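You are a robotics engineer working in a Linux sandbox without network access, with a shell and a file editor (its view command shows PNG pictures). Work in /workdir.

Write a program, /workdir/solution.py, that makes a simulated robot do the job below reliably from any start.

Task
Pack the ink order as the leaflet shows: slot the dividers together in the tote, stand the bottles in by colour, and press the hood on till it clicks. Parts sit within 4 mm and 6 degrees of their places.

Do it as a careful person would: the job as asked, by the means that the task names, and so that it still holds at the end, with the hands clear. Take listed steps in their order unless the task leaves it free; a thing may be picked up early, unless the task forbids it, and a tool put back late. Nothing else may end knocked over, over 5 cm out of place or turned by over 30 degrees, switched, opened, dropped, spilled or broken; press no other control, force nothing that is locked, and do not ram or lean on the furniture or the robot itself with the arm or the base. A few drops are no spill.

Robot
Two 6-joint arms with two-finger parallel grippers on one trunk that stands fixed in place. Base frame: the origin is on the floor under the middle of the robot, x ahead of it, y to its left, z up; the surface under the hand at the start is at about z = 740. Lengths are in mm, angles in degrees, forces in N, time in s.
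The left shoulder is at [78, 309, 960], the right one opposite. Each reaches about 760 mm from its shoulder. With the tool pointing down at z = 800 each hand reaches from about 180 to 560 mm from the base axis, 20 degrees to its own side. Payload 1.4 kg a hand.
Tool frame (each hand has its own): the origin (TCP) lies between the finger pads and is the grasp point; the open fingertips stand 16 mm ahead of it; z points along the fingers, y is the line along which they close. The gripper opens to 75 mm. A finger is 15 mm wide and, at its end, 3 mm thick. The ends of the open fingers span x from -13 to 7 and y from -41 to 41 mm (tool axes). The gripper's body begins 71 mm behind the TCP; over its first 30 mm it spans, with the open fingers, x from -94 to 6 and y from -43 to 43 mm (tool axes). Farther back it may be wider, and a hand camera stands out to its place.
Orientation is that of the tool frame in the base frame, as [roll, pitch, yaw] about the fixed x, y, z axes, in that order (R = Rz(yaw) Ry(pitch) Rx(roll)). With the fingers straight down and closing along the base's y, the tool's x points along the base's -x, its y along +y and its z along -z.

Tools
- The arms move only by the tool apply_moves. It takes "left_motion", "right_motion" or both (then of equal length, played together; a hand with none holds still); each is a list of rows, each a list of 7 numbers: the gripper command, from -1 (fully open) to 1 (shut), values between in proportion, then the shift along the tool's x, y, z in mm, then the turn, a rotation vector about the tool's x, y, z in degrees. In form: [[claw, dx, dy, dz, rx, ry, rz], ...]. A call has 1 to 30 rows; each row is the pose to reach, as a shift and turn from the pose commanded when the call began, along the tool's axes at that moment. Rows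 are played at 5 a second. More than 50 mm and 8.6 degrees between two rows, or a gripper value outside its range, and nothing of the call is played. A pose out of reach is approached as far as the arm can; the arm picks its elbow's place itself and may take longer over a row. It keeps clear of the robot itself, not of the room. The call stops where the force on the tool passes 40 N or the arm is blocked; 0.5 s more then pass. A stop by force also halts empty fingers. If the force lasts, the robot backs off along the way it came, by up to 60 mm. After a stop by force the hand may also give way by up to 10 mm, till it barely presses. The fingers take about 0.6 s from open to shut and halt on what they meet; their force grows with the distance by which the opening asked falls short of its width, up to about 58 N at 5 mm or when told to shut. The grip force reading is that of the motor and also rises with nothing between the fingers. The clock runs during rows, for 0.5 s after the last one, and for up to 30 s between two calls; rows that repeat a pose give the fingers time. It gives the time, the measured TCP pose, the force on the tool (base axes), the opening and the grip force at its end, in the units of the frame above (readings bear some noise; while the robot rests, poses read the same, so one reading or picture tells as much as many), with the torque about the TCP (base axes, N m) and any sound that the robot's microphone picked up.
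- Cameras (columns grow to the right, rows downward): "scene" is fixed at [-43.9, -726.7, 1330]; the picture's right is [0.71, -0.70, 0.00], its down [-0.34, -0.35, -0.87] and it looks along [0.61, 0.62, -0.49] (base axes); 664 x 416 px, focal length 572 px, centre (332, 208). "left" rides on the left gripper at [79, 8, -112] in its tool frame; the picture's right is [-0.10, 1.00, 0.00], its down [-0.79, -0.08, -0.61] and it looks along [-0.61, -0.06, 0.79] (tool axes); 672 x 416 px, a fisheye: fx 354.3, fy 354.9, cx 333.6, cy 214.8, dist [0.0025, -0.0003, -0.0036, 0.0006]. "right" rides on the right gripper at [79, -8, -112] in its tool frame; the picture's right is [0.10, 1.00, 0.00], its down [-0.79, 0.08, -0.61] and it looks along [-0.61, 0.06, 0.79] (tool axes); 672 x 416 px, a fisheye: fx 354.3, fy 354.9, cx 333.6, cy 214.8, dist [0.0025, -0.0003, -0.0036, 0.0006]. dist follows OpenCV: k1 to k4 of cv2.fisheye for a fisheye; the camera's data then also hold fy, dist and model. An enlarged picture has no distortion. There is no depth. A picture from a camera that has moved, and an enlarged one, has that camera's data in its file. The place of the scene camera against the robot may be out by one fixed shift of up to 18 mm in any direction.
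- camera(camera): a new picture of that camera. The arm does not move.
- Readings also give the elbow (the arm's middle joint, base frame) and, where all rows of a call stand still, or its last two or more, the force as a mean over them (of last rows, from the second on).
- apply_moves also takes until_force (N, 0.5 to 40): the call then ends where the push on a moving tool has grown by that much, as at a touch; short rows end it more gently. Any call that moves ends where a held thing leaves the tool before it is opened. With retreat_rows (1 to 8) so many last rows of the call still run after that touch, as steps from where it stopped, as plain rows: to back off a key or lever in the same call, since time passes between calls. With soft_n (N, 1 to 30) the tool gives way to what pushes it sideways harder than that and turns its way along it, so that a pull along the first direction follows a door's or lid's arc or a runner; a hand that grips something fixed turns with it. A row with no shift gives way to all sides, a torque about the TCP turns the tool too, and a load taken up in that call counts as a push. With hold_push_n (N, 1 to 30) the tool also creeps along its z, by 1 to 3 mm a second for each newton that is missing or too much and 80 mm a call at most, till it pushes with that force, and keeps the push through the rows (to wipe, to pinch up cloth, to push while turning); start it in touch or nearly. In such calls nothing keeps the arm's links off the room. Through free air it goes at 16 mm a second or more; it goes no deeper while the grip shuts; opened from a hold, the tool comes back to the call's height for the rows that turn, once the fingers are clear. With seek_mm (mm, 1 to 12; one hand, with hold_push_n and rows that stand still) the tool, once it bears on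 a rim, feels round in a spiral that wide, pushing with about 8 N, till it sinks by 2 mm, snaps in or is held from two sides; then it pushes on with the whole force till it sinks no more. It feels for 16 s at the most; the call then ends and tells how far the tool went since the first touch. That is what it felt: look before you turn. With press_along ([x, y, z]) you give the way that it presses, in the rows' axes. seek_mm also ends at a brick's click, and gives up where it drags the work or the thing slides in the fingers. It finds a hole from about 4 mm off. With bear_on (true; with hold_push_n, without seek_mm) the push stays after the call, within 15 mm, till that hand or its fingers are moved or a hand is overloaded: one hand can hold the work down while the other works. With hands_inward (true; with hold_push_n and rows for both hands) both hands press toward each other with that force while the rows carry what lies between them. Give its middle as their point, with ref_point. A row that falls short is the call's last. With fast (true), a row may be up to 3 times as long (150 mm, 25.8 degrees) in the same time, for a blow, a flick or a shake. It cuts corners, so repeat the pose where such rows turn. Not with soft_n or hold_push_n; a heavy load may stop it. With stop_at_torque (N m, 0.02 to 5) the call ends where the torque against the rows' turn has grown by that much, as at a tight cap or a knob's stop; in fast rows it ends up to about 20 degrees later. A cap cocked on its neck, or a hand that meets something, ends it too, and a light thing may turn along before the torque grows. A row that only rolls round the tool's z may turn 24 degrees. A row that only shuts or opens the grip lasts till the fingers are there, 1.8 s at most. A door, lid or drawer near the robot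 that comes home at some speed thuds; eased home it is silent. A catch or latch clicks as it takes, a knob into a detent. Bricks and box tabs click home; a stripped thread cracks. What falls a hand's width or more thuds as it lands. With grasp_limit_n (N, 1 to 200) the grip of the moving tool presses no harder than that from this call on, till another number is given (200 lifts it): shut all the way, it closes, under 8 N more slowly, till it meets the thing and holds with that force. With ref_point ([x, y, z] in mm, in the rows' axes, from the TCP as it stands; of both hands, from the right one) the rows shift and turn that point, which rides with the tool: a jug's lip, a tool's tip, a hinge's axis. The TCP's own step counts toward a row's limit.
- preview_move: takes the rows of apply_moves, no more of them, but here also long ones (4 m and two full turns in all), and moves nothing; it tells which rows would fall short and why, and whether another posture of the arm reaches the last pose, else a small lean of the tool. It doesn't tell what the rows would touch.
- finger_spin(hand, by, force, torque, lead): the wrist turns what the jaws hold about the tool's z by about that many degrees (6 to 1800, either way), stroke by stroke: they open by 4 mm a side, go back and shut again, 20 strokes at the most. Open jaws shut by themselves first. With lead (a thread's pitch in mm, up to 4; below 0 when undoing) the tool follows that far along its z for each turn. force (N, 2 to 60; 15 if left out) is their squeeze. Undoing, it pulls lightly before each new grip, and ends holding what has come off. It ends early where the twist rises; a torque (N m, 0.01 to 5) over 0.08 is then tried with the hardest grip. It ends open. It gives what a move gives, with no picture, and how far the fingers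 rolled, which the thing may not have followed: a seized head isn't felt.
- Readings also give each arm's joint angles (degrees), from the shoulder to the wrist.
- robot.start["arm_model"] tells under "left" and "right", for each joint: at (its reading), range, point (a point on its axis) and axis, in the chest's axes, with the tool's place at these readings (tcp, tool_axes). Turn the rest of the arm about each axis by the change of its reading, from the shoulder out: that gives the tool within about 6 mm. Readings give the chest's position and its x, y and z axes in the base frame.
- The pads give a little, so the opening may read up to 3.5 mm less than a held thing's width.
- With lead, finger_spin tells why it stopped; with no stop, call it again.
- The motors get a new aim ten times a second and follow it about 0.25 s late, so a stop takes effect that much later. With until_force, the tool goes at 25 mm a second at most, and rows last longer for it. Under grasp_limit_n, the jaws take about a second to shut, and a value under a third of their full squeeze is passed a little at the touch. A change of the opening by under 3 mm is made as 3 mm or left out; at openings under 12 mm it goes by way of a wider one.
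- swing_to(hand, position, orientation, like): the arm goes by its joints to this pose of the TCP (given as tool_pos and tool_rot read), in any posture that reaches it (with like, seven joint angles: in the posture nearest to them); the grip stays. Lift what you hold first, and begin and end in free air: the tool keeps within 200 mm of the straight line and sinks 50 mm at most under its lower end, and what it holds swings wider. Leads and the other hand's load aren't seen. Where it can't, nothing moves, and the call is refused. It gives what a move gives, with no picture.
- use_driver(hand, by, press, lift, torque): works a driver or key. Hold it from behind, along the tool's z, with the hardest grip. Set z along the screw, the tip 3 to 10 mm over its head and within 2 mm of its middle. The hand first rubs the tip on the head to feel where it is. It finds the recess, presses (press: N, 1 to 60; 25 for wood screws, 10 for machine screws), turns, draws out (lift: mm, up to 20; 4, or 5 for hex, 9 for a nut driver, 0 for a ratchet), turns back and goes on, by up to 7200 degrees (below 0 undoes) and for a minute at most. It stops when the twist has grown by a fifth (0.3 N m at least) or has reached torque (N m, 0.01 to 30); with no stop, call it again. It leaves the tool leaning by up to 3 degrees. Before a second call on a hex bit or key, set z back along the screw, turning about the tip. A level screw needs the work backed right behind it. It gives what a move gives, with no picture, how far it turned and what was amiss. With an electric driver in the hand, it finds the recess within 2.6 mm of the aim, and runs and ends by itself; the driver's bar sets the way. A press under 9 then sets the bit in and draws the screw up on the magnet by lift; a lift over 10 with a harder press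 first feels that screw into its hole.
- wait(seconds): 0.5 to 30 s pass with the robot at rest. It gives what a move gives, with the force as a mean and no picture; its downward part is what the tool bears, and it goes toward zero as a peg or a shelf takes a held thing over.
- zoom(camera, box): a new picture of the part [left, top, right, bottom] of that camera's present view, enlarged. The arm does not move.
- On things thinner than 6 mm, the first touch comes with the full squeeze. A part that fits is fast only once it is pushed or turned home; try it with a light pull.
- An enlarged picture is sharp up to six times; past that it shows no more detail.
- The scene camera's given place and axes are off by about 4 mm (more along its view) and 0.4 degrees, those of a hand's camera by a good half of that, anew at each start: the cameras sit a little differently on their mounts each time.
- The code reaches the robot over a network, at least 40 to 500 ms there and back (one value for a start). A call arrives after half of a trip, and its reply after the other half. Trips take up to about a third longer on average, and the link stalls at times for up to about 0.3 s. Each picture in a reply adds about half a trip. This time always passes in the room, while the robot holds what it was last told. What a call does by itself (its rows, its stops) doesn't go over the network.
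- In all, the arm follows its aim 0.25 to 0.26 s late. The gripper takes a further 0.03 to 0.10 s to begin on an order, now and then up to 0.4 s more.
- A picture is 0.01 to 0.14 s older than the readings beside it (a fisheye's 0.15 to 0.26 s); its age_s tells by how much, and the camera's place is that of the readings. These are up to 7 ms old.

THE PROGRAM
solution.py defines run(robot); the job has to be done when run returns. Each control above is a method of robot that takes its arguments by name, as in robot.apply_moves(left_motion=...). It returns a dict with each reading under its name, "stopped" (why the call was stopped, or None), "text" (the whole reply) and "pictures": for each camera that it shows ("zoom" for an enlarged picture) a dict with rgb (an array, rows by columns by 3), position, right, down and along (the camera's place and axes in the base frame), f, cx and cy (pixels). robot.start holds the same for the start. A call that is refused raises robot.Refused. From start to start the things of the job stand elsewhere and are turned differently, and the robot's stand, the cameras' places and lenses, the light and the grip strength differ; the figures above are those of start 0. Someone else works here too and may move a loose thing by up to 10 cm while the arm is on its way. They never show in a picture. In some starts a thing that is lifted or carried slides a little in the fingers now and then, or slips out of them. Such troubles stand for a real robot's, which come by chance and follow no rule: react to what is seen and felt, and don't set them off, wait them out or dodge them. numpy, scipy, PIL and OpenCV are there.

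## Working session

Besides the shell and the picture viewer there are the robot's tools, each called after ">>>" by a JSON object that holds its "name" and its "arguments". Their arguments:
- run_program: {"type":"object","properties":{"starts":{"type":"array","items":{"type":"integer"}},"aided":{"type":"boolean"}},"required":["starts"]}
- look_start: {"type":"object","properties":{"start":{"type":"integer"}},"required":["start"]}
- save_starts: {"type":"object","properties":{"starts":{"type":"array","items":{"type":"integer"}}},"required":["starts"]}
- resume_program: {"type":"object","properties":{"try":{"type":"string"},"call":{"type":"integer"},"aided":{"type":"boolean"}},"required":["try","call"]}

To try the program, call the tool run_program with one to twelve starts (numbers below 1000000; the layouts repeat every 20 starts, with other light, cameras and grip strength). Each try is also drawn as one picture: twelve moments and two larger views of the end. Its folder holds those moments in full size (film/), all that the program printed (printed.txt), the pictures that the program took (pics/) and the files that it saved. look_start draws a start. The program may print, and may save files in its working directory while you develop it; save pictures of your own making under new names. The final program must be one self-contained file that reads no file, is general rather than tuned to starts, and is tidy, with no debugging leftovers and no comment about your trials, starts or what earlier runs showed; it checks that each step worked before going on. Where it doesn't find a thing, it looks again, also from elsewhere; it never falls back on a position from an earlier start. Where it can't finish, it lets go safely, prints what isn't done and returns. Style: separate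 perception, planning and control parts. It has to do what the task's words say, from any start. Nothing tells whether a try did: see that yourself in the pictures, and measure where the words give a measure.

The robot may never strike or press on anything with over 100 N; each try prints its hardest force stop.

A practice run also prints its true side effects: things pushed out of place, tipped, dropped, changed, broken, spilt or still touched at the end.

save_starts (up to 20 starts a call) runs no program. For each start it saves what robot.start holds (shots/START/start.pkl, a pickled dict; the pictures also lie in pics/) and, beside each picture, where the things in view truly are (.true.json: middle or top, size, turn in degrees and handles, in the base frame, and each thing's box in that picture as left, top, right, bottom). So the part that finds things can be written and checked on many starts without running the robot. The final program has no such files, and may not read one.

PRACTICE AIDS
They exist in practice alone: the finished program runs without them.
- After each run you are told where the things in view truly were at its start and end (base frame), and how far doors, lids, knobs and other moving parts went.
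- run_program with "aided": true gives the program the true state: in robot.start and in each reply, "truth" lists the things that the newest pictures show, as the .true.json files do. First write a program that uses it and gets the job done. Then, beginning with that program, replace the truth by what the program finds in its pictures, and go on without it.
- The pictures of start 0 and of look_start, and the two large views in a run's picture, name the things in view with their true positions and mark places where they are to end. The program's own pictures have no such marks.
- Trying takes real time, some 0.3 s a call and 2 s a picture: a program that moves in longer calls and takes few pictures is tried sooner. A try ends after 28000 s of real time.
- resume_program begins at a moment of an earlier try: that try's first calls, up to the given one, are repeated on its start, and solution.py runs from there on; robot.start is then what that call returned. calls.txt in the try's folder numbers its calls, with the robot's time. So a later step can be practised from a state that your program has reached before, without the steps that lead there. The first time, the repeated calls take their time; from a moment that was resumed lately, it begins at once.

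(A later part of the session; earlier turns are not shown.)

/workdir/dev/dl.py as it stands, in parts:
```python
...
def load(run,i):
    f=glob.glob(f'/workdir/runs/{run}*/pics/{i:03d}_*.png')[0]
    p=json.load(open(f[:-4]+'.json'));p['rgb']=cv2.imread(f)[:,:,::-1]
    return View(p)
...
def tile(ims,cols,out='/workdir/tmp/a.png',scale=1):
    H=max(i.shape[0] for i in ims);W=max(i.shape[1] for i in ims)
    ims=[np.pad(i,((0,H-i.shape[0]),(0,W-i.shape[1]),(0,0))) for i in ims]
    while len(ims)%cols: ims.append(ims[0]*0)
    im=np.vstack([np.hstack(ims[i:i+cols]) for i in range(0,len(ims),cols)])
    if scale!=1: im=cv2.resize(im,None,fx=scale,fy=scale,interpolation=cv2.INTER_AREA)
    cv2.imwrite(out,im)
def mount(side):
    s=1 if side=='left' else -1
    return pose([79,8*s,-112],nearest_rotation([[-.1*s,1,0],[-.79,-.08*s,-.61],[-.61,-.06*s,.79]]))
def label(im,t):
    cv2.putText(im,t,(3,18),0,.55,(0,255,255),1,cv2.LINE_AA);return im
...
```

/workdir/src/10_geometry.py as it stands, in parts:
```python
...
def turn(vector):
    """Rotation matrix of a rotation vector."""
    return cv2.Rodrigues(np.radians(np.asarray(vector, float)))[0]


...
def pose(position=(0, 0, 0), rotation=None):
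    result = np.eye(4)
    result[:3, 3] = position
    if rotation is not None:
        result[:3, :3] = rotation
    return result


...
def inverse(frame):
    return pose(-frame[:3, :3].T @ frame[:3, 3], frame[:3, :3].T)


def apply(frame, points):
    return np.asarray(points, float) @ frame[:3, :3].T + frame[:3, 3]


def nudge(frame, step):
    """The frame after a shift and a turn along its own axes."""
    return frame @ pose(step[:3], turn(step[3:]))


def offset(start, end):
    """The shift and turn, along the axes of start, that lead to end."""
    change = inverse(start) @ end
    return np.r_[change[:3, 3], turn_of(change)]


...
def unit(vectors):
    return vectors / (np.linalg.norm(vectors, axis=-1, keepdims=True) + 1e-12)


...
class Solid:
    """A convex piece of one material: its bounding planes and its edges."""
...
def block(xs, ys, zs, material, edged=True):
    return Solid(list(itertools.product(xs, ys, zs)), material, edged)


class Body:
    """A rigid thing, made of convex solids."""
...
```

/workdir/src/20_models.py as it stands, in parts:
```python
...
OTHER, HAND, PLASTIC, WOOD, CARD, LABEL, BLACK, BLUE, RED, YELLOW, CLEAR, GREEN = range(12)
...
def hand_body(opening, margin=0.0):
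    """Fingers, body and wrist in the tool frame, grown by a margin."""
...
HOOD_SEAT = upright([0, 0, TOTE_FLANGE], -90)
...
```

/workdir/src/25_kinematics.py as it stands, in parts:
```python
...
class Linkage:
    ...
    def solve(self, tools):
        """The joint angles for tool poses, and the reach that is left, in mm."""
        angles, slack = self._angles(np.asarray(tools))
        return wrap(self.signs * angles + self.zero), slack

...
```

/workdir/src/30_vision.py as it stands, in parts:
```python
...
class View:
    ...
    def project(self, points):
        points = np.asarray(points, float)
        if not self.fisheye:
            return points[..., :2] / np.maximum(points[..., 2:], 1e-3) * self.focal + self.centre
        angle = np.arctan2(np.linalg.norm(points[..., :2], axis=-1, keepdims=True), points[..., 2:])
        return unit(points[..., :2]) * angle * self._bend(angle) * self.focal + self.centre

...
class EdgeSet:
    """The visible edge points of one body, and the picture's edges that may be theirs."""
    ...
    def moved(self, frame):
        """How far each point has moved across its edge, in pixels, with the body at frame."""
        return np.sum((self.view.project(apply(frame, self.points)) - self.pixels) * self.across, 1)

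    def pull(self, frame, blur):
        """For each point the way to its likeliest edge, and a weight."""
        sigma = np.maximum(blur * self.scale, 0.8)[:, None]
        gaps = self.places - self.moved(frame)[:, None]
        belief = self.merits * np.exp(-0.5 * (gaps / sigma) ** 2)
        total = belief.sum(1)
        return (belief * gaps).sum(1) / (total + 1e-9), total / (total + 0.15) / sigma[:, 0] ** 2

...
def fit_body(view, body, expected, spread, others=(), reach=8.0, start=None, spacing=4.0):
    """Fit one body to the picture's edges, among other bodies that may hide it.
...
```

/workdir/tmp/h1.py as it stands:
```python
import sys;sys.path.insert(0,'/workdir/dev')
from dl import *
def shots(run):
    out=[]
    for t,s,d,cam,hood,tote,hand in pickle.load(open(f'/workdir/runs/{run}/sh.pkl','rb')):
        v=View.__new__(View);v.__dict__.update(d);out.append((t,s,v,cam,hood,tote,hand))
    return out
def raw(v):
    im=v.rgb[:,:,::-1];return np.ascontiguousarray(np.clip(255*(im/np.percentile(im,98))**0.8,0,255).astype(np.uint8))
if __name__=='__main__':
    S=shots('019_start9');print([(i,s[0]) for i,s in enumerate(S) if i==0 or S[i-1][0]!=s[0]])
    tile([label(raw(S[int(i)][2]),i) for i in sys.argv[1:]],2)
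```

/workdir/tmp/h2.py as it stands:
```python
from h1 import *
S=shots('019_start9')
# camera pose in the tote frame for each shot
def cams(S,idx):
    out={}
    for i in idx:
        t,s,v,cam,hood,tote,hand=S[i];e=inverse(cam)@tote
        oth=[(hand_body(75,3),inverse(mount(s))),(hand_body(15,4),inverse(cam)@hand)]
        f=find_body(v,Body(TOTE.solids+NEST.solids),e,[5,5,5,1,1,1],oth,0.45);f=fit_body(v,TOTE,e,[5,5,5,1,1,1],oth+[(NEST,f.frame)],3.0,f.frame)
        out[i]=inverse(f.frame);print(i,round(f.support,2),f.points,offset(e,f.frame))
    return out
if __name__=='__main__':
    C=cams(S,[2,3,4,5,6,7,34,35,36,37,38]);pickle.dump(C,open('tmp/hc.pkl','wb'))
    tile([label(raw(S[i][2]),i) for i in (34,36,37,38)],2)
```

View /workdir/tmp/a.png

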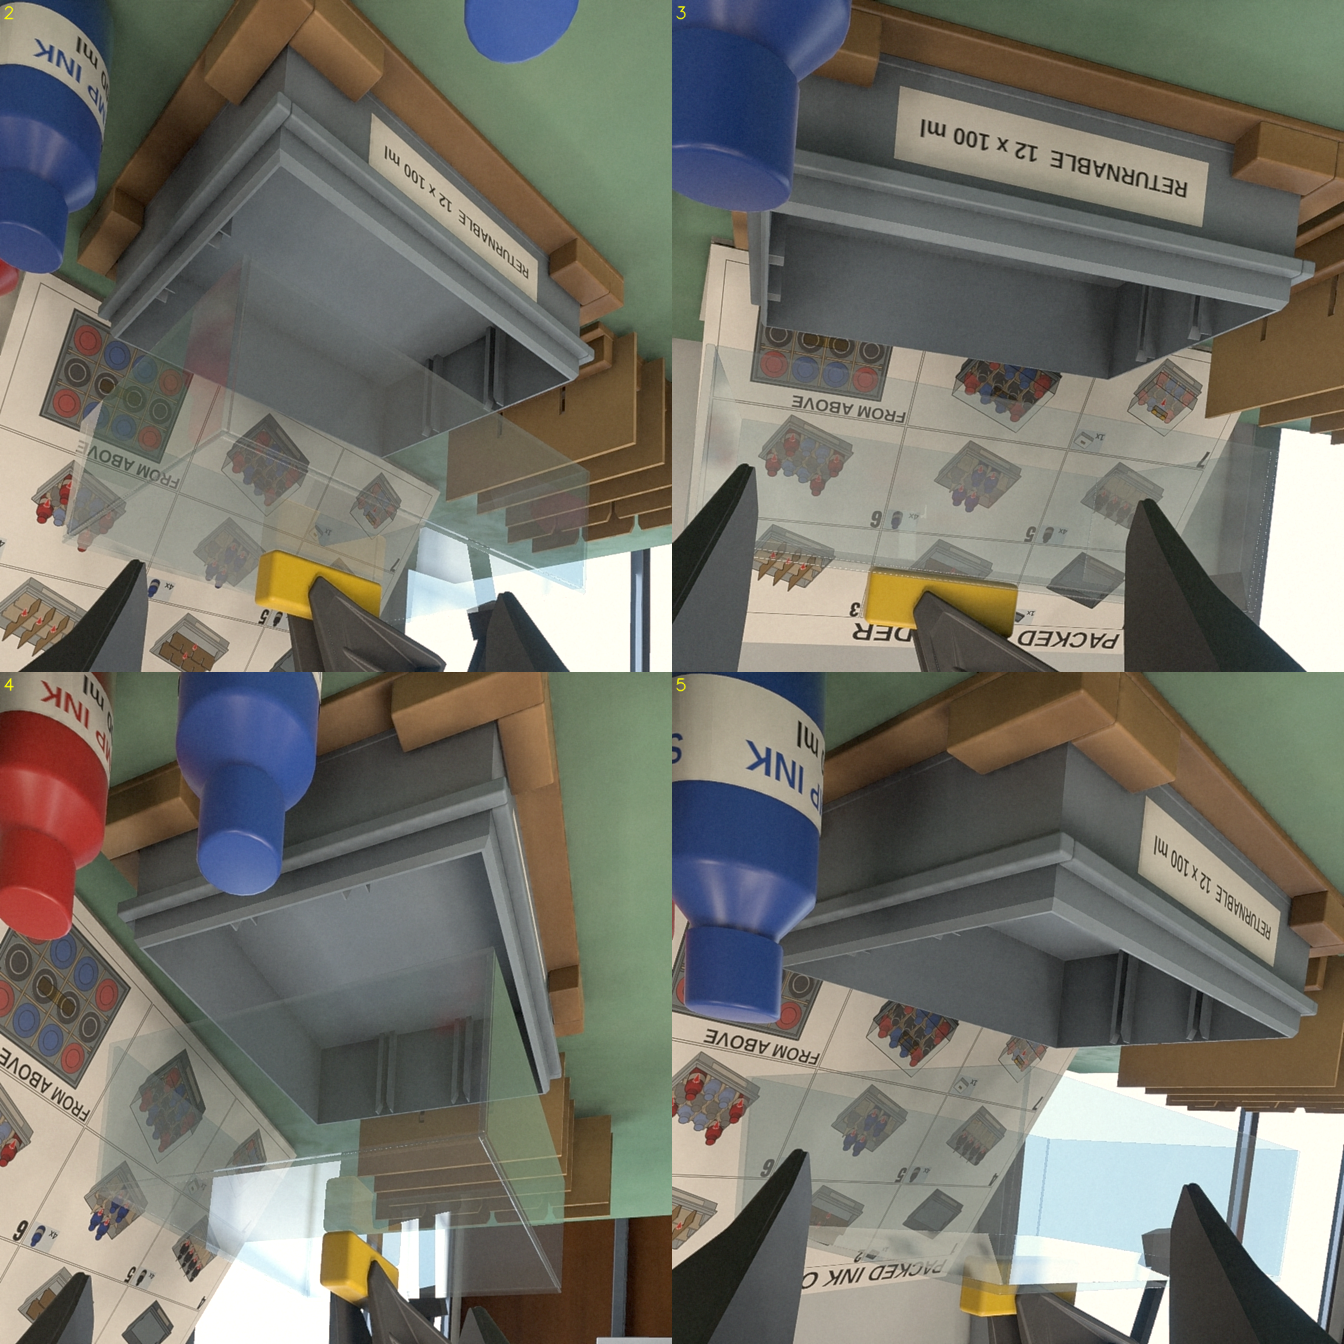

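```bash
cd /workdir; python tmp/h2.py; cat > tmp/h3.py <<'E'
from h1 import *
S=shots('019_start9');C=pickle.load(open('tmp/hc.pkl','rb'))
# hood x = tote -y ; hood y = tote +x.  corners (sx,sy,top)
P={2:[((1,-1,0),(243,257)),((1,-1,1),(227,437)),((1,1,0),(83,401)),((1,1,1),(63,540)),((-1,-1,0),(588,468)),((-1,-1,1),(586,590))],
4:[((1,-1,0),(497,276)),((1,-1,1),(484,466)),((1,1,0),(113,371)),((1,1,1),(100,511)),((-1,-1,1),(559,621))],
5:[((-1,-1,0),(625,478)),((-1,-1,1),(625,575)),((1,-1,0),(358,392)),((1,1,0),(70,421)),((1,1,1),(66,550))],
3:[((-1,-1,0),(605,427)),((-1,-1,1),(586,628))]}
T0=HOOD_SEAT@pose([10,-5,65])
def res(x):
    T=nudge(T0,x[:6]);return np.concatenate([S[i][2].project(apply(inverse(C[i])@T,np.array(c)*x[6:]))-p for i in P for c,p in P[i]])
r=least_squares(res,np.r_[np.zeros(6),105,80,67],loss='soft_l1');print(r.x,r.fun.round(1));T=nudge(T0,r.x[:6]);pickle.dump(T,open('tmp/hT.pkl','wb'))
print(offset(HOOD_SEAT,T))
E
python tmp/h3.py
```

```text
2 0.55 1079 [ 0.   -0.2   0.   -0.1  -0.13 -0.08]
3 0.63 985 [-0.45 -3.39 -1.76  0.03  0.57 -0.48]
4 0.48 793 [ 3.05 -2.18  0.91 -0.15 -0.91  0.01]
5 0.61 1096 [-3.61  2.38  0.64 -0.05  0.11  0.36]
6 0.57 1138 [ 1.94 -0.53 -1.4   0.12 -0.   -0.13]
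7 0.5 1130 [ 0.1  -0.04 -0.09 -0.02 -0.01  0.  ]
34 0.41 1137 [ 0.11 -0.02 -0.13 -0.02 -0.02 -0.04]
35 0.53 994 [-0.17 -0.84  0.27  0.1   0.12 -0.13]
36 0.41 811 [-0.02  0.93 -1.32 -0.04 -0.13  0.03]
37 0.48 1079 [-1.08  1.47  1.05 -0.03  0.    0.3 ]
38 0.42 907 [ 0.77 -2.72 -0.33 -0.16 -0.07 -0.17]
[ -3.43  -0.28   0.09   0.47   2.23   1.08 106.52  80.08  65.99] [  6.3  -7.8  -0.   -4.5  -0.2  15.6   0.6  -2.    1.4   0.5  -0.3  -0.7  -3.5  -0.1   1.2   2.2   0.3  -0.6  -0.7   7.8  -0.7  -3.    1.   -1.  -18.1  30.5  -2.8   2.1
   5.7 -15.   -0.9   6.9   2.9  18.5  -1.6 -15.1]
[ 6.57 -5.28 65.09  0.47  2.23  1.08]Traceback (most recent call last):
  File "/workdir/tmp/h2.py", line 14, in <module>
    tile([label(raw(S[i][2]),i) for i in (34,36,37,38)],2)
          ~~~~~^^^^^^^^^^^^^^^^
  File "/workdir/dev/dl.py", line 29, in label
    cv2.putText(im,t,(3,18),0,.55,(0,255,255),1,cv2.LINE_AA);return im
    ~~~~~~~~~~~^^^^^^^^^^^^^^^^^^^^^^^^^^^^^^^^^^^^^^^^^^^^^
cv2.error: OpenCV(4.12.0) :-1: error: (-5:Bad argument) in function 'putText'
> Overload resolution failed:
>  - Can't convert object to 'str' for 'text'
>  - Can't convert object to 'str' for 'text'
```

View /workdir/tmp/a.png

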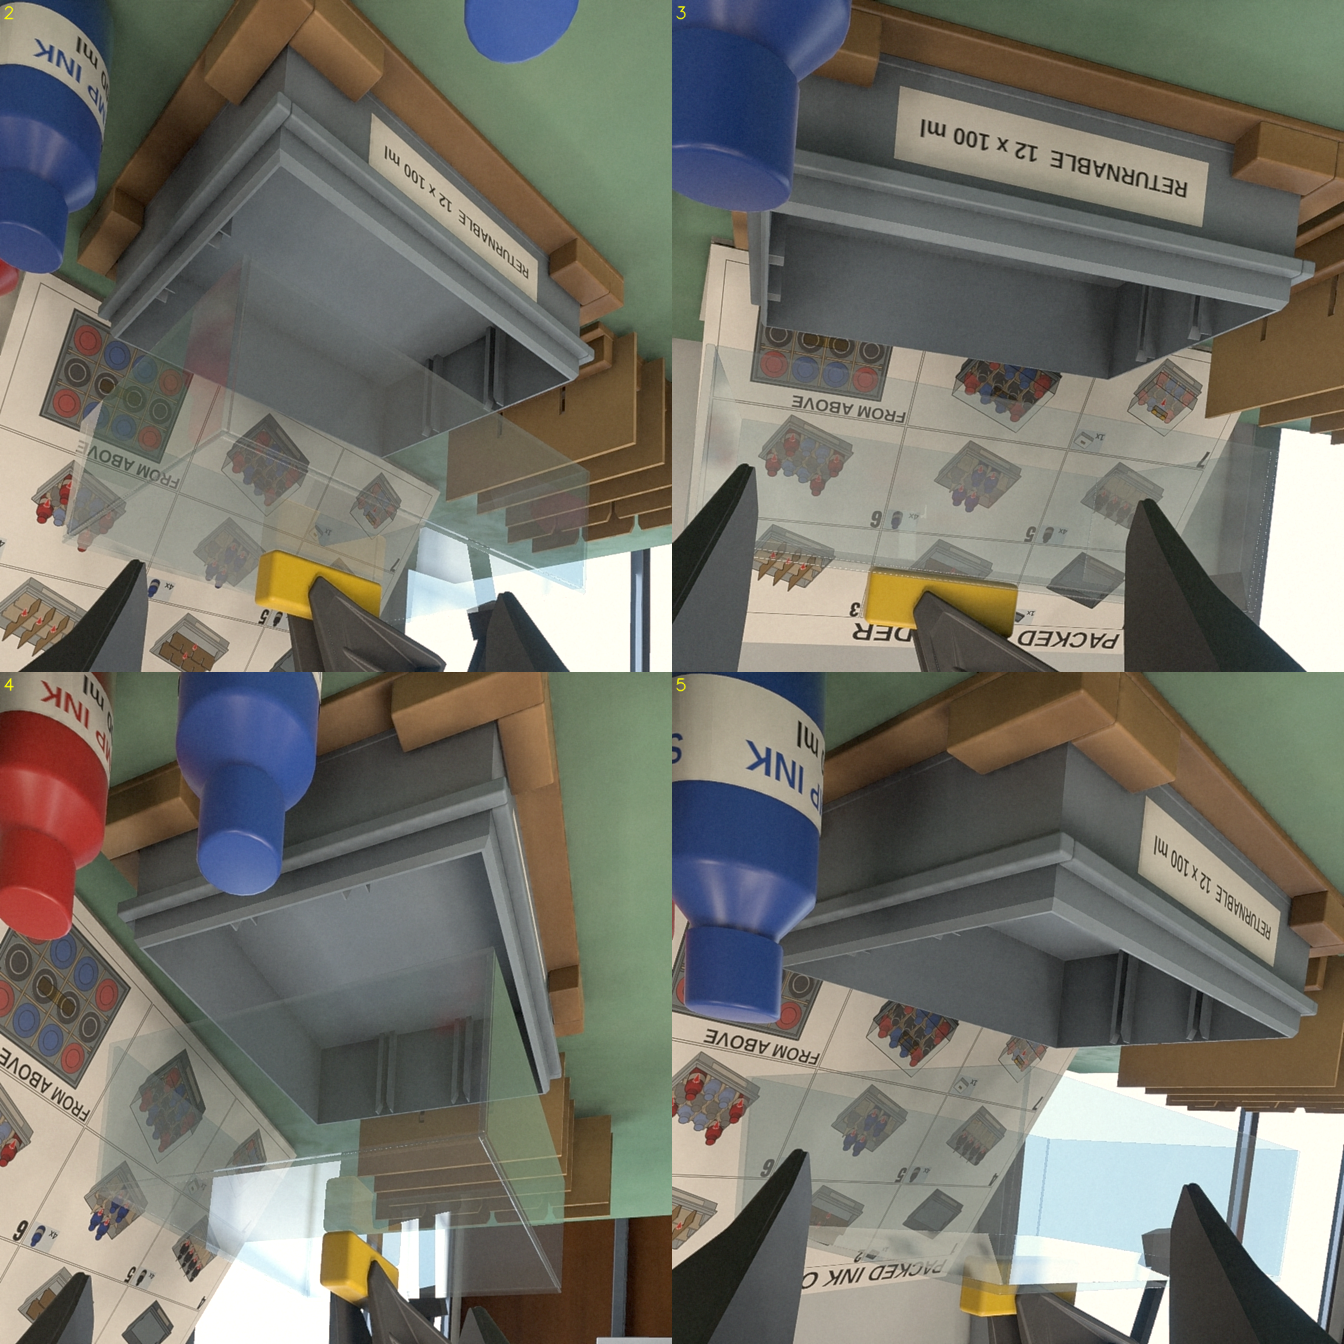

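```bash
cd /workdir; cat >> tmp/h3.py <<'E'
def box(im,v,F,lo,hi,col,s=1):
    for a in itertools.product((0,1),repeat=3):
        for k in range(3):
            if a[k]==0:
                b=list(a);b[k]=1;p=[v.project(apply(F,np.where(q,hi,lo))) for q in (a,b)]
                for t in np.linspace(0,1,14): cv2.circle(im,tuple(int(x) for x in ((p[0]+t*(p[1]-p[0])+.5)*s-.5)*8),9,col,-1,cv2.LINE_AA,3)
ims=[]
for i in (2,3,4,5):
    v=S[i][2];im=raw(v);F=inverse(C[i])@T;a,b,h=r.x[6:]
    box(im,v,F,[-a,-b,0],[a,b,h],(0,0,255));box(im,v,F,[-33.3,-7.2,h],[33.3,7.2,h+24],(255,0,0));ims.append(label(im,str(i))[200:])
tile(ims,2)
E
python tmp/h3.py >/dev/null && echo ok
```

```text
ok
```

View /workdir/tmp/a.png

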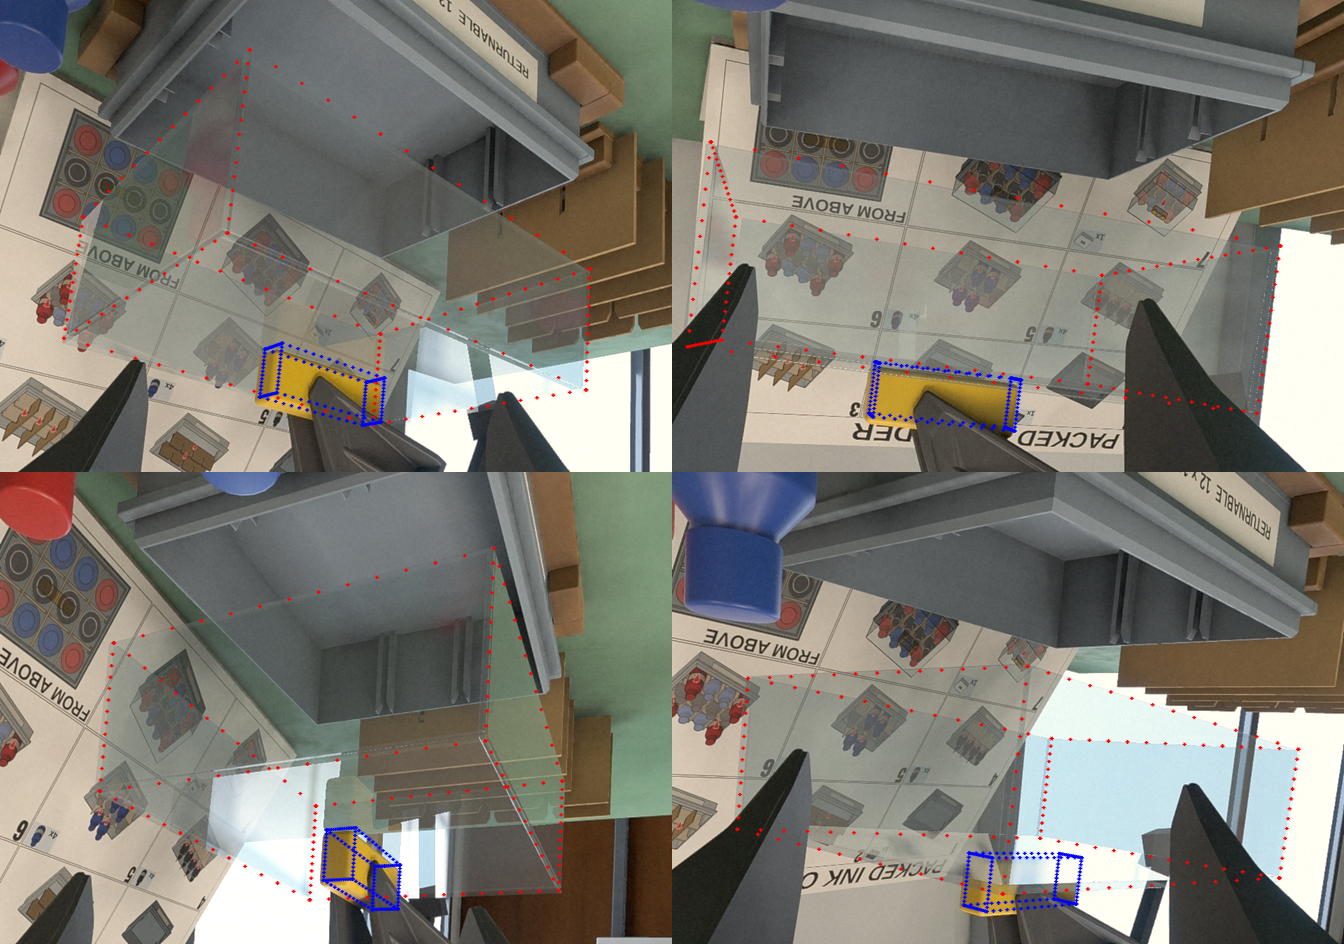

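```bash
cd /workdir; cat > tmp/h4.py <<'E'
from h1 import *
from scipy.optimize import minimize
S=shots('019_start9');C=pickle.load(open('tmp/hc.pkl','rb'));T=pickle.load(open('tmp/hT.pkl','rb'))
def edges(a,b,h):
    E=[]
    for s in (-1,1):
        for z in (0,h): E+=[((-a,s*b,z),(a,s*b,z)),((s*a,-b,z),(s*a,b,z))]
        for e in (-1,1): E.append(((s*a,e*b,0),(s*a,e*b,h)))
    return np.array(E,float)
G={}
def grad(i,blur):
    if (i,blur) not in G:
        L=cv2.GaussianBlur(np.log(S[i][2].rgb+8),(0,0),blur);G[i,blur]=[cv2.Sobel(L,-1,*d,scale=blur/8) for d in ((1,0),(0,1))]
    return G[i,blur]
def score(i,F,dims,blur,detail=False):
    v=S[i][2];E=edges(*dims);t=(np.arange(96)+.5)/96
    p=v.project(apply(F,E));P=p[:,:1]+t[:,None]*(p[:,1:]-p[:,:1]);d=p[:,1]-p[:,0];ln=np.linalg.norm(d,axis=1);n=unit(d)[:,::-1]*[1,-1]
    gx,gy=(cv2.remap(g,P.astype(np.float32),None,cv2.INTER_LINEAR) for g in grad(i,blur))
    g=gx*n[:,None,:1]+gy*n[:,None,1:];al=gx*n[:,None,1:]-gy*n[:,None,:1]
    g=g/np.sqrt(.02**2+(g**2).sum(-1,keepdims=True)+4*(al**2).sum(-1,keepdims=True))
    m=np.linalg.norm(g.reshape(12,4,24,3).mean(2),axis=-1)**2
    return m.mean(1) if detail else m.mean(1)@ln/1000
if __name__=='__main__':
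  for grp,T0 in (((2,3,4,5,6),T),((34,35,36,37,38),HOOD_SEAT@pose([2,5,7],turn([-5,0,0])))):
    x=np.r_[np.zeros(6),105.5,80.5,69];rng=np.random.default_rng(0)
    for blur,sg in ((3,2),(2,1),(1.2,.6),(.9,.3)):
        f=lambda x:sum(score(i,inverse(C[i])@nudge(T0,x[:6]),x[6:],blur) for i in grp)
        cov=np.diag((sg*np.array([1,1,1,.5,.5,.5,.5,.5,.7]))**2)
        for it in range(9):
            X=rng.multivariate_normal(x,cov,90);B=X[np.argsort([-f(y) for y in X])[:12]];cov=.5*cov+.5*(B-x).T@(B-x)/12;x=B.mean(0)
        print(blur,x,round(f(x),3))
    TT=nudge(T0,x[:6]);print(offset(HOOD_SEAT,TT));pickle.dump((TT,x[6:]),open(f'tmp/hT{grp[0]}.pkl','wb'))
    for i in grp: print(i,score(i,inverse(C[i])@TT,x[6:],.9,True))
E
time python tmp/h4.py
```

```text
3 [ -0.89   0.37  -0.19  -0.49   0.32   0.66 105.39  80.68  65.88] 5.112
2 [ -0.55  -0.16  -0.07  -0.5    0.34   0.29 105.4   80.89  65.66] 5.09
1.2 [ -0.25  -0.13  -0.07  -0.18   0.32   0.09 105.28  80.54  64.72] 4.684
0.9 [ -0.4   -0.02  -0.15  -0.21   0.27   0.07 105.51  80.65  64.74] 4.4
[ 6.17 -5.31 64.95  0.25  2.5   1.16]
2 [0.07 0.48 0.41 0.18 0.44 0.14 0.02 0.19 0.08 0.4  0.35 0.21]
3 [0.02 0.13 0.2  0.09 0.58 0.12 0.13 0.35 0.33 0.15 0.58 0.08]
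4 [0.9  0.44 0.66 0.34 0.76 0.66 0.12 0.15 0.31 0.28 0.65 0.62]
5 [0.65 0.72 0.04 0.3  0.88 0.84 0.39 0.27 0.42 0.09 0.58 0.56]
6 [0.63 0.29 0.3  0.04 0.51 0.09 0.1  0.29 0.1  0.44 0.27 0.05]
3 [ -0.73   0.47  -0.31   0.71  -0.17  -0.55 105.28  80.1   67.17] 8.502
2 [ -0.96   1.08  -0.41   0.73  -0.18  -0.56 105.32  80.38  67.63] 8.323
1.2 [ -1.14   1.31  -0.55   0.52  -0.31  -0.58 105.59  80.72  67.42] 7.696
0.9 [ -1.48   1.55  -0.68   0.5   -0.37  -0.59 106.03  80.85  67.51] 7.291
[ 0.52  6.49  6.19 -4.5  -0.39 -0.57]
34 [0.89 0.08 0.48 0.7  0.68 0.02 0.2  0.63 0.27 0.67 0.58 0.69]
35 [0.85 0.07 0.35 0.31 0.48 0.07 0.03 0.31 0.47 0.87 0.71 0.72]
36 [0.88 0.03 0.73 0.37 0.74 0.03 0.68 0.39 0.2  0.48 0.51 0.05]
37 [0.88 0.04 0.76 0.26 0.5  0.16 0.03 0.49 0.32 0.25 0.41 0.01]
38 [0.8  0.26 0.89 0.57 0.51 0.06 0.4  0.4  0.24 0.7  0.16 0.87]
real	0m8.135s
user	0m7.680s
sys	0m0.651s
```

```bash
cd /workdir; cat > tmp/h5.py <<'E'
from h4 import *
def crop(i,T,pt,half=45,s=5,marks=()):
    v=S[i][2];F=inverse(C[i])@T;c=v.project(apply(F,pt));x,y=(np.round(c)-half).astype(int)
    im=np.pad(v.rgb,((99,99),(99,99),(0,0)),mode='edge')[y+99:y+99+2*half,x+99:x+99+2*half,::-1];lo,hi=np.percentile(im,[2,98]);im=np.clip((im-lo)/(hi-lo)*255,0,255).astype(np.uint8)
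    im=cv2.resize(im,None,fx=s,fy=s,interpolation=cv2.INTER_CUBIC)
    for m in marks:
        p=(v.project(apply(F,m))-[x,y]+.5)*s-.5;cv2.circle(im,tuple(int(q*8) for q in p),12,(0,0,255),-1,cv2.LINE_AA,3)
    return label(im,str(i))
T2,_=pickle.load(open('tmp/hT2.pkl','rb'));T34,_=pickle.load(open('tmp/hT34.pkl','rb'))
mk=[(105.5,-80.6,z) for z in (0,65,67.5,70)]
hm=[(a*33,b*7.5,z) for a in(-1,1) for b in (-1,1) for z in (67.5,91.5)]
tile([crop(4,T2,[105.5,-80.6,66],marks=mk),crop(4,T2,[105.5,-80.6,0],marks=mk),crop(37,T34,[105.5,-80.6,66],marks=mk),
 crop(2,T2,[0,0,80],75,3,hm),crop(34,T34,[0,0,80],75,3,hm),crop(36,T34,[0,0,80],75,3,hm)],3)
E
python tmp/h5.py && echo ok
```

```text
ok
```

View /workdir/tmp/a.png

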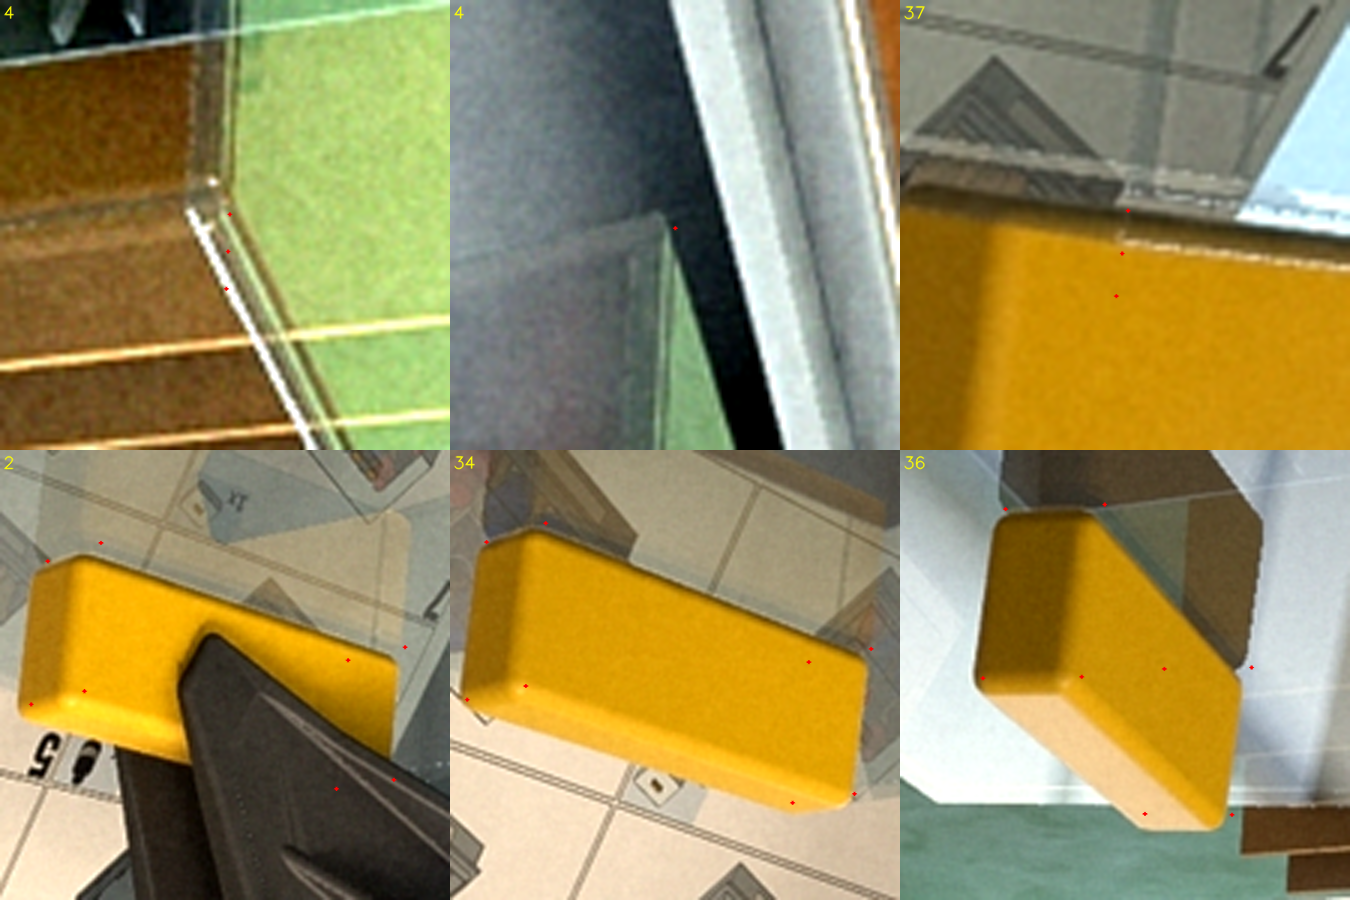

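```bash
cd /workdir; cat >> src/10_geometry.py <<'E'


class RoundedBlock(Body):
    """A block with rounded edges, of which pictures show only the silhouette."""

    def __init__(self, middle, half_sizes, rounding, material):
        self.rounding = rounding
        self.core = Body([block(*np.transpose([middle + s * (half_sizes - rounding) for s in (-1, 1)]), material)])
        ball = unit(np.array(list(itertools.product((-1, 0, 1), repeat=3)), float))
        corners = (self.core.corners[:, None] + rounding * ball).reshape(-1, 3)
        super().__init__([Solid(corners, material, False)])

    def outline(self, eye, spacing):
        points, directions = self.core.outline(eye, spacing)
        outward = (points - self.middle) * (np.abs(directions) < 0.5)
        normals = unit(np.cross(directions, points - eye))
        normals *= np.sign(np.sum(normals * outward, 1, keepdims=True))
        grazed = np.all(normals * outward >= -1e-6, 1)
        return (points + self.rounding * normals)[grazed], directions[grazed]
E
cat > tmp/h6.py <<'E'
from h4 import *
T2,_=pickle.load(open('tmp/hT2.pkl','rb'));T34,_=pickle.load(open('tmp/hT34.pkl','rb'))
def make(p): return RoundedBlock(np.array([0,0,81.]),np.array(p[:3]),p[3],YELLOW)
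def oth(i):
    t,s,v,cam,hood,tote,hand=S[i]
    return [(hand_body(75,3),inverse(mount(s)))]+([(hand_body(15.6,3),inverse(cam)@hand)] if i<33 else [])
groups=[[(2,3,4,5,6),T2],[(34,35,36,37,38),T34]];p=np.array([33,7.5,12.5,2.5])
for it,(reach,blur) in enumerate([(5,2.5),(4,1.5),(3,1),(2,.6),(1.5,.3),(1.5,.2),(1.5,.2)]):
    B=make(p);n=4+12;H=np.eye(n)*1e-3;g=np.zeros(n);rs=[]
    for gi,(idx,T) in enumerate(groups):
        for i in idx:
            F=inverse(C[i])@T;e=EdgeSet(S[i][2],[(B,F),*oth(i)],0,reach,1.5)
            if len(e.points)<5: continue
            gaps,w=e.pull(F,blur);now=e.moved(F);p0=e.points.copy();J=np.zeros((n,len(gaps)))
            J[4+6*gi:10+6*gi]=np.array([e.moved(nudge(F,.01*x))-now for x in np.eye(6)])/.01
            core=np.clip(p0-[0,0,81],-(p[:3]-p[3]),p[:3]-p[3]);nrm=unit(p0-[0,0,81]-core);sg=np.sign(core)*(np.abs(core)>p[:3]-p[3]-1e-3)
            for k,d in enumerate([sg*[1,0,0],sg*[0,1,0],sg*[0,0,1],nrm-sg]):
                e.points=p0+.01*d;J[k]=(e.moved(F)-now)/.01
            H+=(J*w)@J.T;g+=J@(w*gaps);rs.append((i,len(gaps),round(float(np.sqrt(np.average(gaps**2,weights=w))),2)))
    x=np.linalg.solve(H+np.diag([1]*4+[0]*12),g);p=p+x[:4]*(it>1)
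    for gi,G in enumerate(groups): G[1]=nudge(G[1],x[4+6*gi:10+6*gi])
    print(p,rs if it>5 else '')
for (idx,T),T0 in zip(groups,(T2,T34)):
    print('vs box fit',offset(T0@pose([0,0,81]),T@pose([0,0,81])))
    for i in idx:
        F=inverse(C[i])@T;f=fit_body(S[i][2],make(p),F,[5,5,5,3,3,3],oth(i),4,spacing=1.5);print(i,round(f.support,2),f.points,offset(F,f.frame),np.sqrt(np.diag(f.doubt)))
pickle.dump((groups,p),open('tmp/hh.pkl','wb'))
E
python tmp/h6.py
```

```text
[33.   7.5 12.5  2.5] 
[33.   7.5 12.5  2.5] 
[33.61  7.63 12.31  1.82] 
[33.89  7.74 12.37  1.99] 
[34.25  7.78 12.33  2.22] 
[34.33  7.51 12.3   1.75] 
[34.39  7.46 12.3   1.65] [(2, 83, 1.07), (3, 102, 0.66), (4, 72, 0.54), (5, 77, 0.62), (6, 84, 0.66), (34, 134, 0.51), (35, 134, 0.55), (36, 134, 0.69), (37, 134, 0.47), (38, 118, 0.59)]
vs box fit [ 1.16 -0.38 -0.04  0.11 -1.04 -1.43]
2 0.77 84 [-0.21 -0.73  2.02  0.39  1.57  0.78] [2.68 3.54 1.21 2.02 0.62 1.36]
3 0.54 98 [-4.4   4.63  2.4   0.72  2.35  0.  ] [0.75 2.64 0.25 1.87 0.44 2.77]
4 0.63 73 [ 0.09 -0.21 -0.01 -0.1   0.06  0.72] [4.64 3.07 1.36 2.21 0.7  0.85]
5 0.03 79 [-0.44 -0.73 -1.67  0.15  1.23  0.43] [3.96 3.6  0.7  2.38 1.08 1.97]
6 0.76 86 [ 0.2  -1.4   0.26  0.75  1.89  0.6 ] [2.4  3.53 0.96 1.9  0.54 1.33]
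vs box fit [ 0.11  0.94 -0.05 -1.2   0.54  0.3 ]
34 0.78 134 [ 0.14  0.29  0.03  0.27 -0.05 -0.16] [1.92 3.34 0.69 1.61 0.46 1.05]
35 0.79 134 [-2.72  3.87  0.19 -0.43 -0.17 -4.05] [0.8  3.01 0.19 1.82 0.33 2.24]
36 0.56 134 [ 2.08 -0.01  1.05  0.49  0.13 -0.16] [3.35 2.09 1.12 1.46 0.53 0.52]
37 0.62 134 [-7.75  4.6   1.36 -2.35 -0.87  2.42] [2.1  3.   0.37 1.52 0.38 0.86]
38 0.86 118 [ 0.78 -0.15  0.61  0.55 -0.14 -0.41] [2.11 1.86 1.46 1.46 0.9  0.86]
```

```bash
cd /workdir; cat > tmp/h7.py <<'E'
from h1 import *
S=shots('019_start9')
tile([label(raw(S[i][2]),str(i)) for i in (0,1,20,39)],2,scale=.85)
E
python tmp/h7.py && echo ok
```

```text
ok
```

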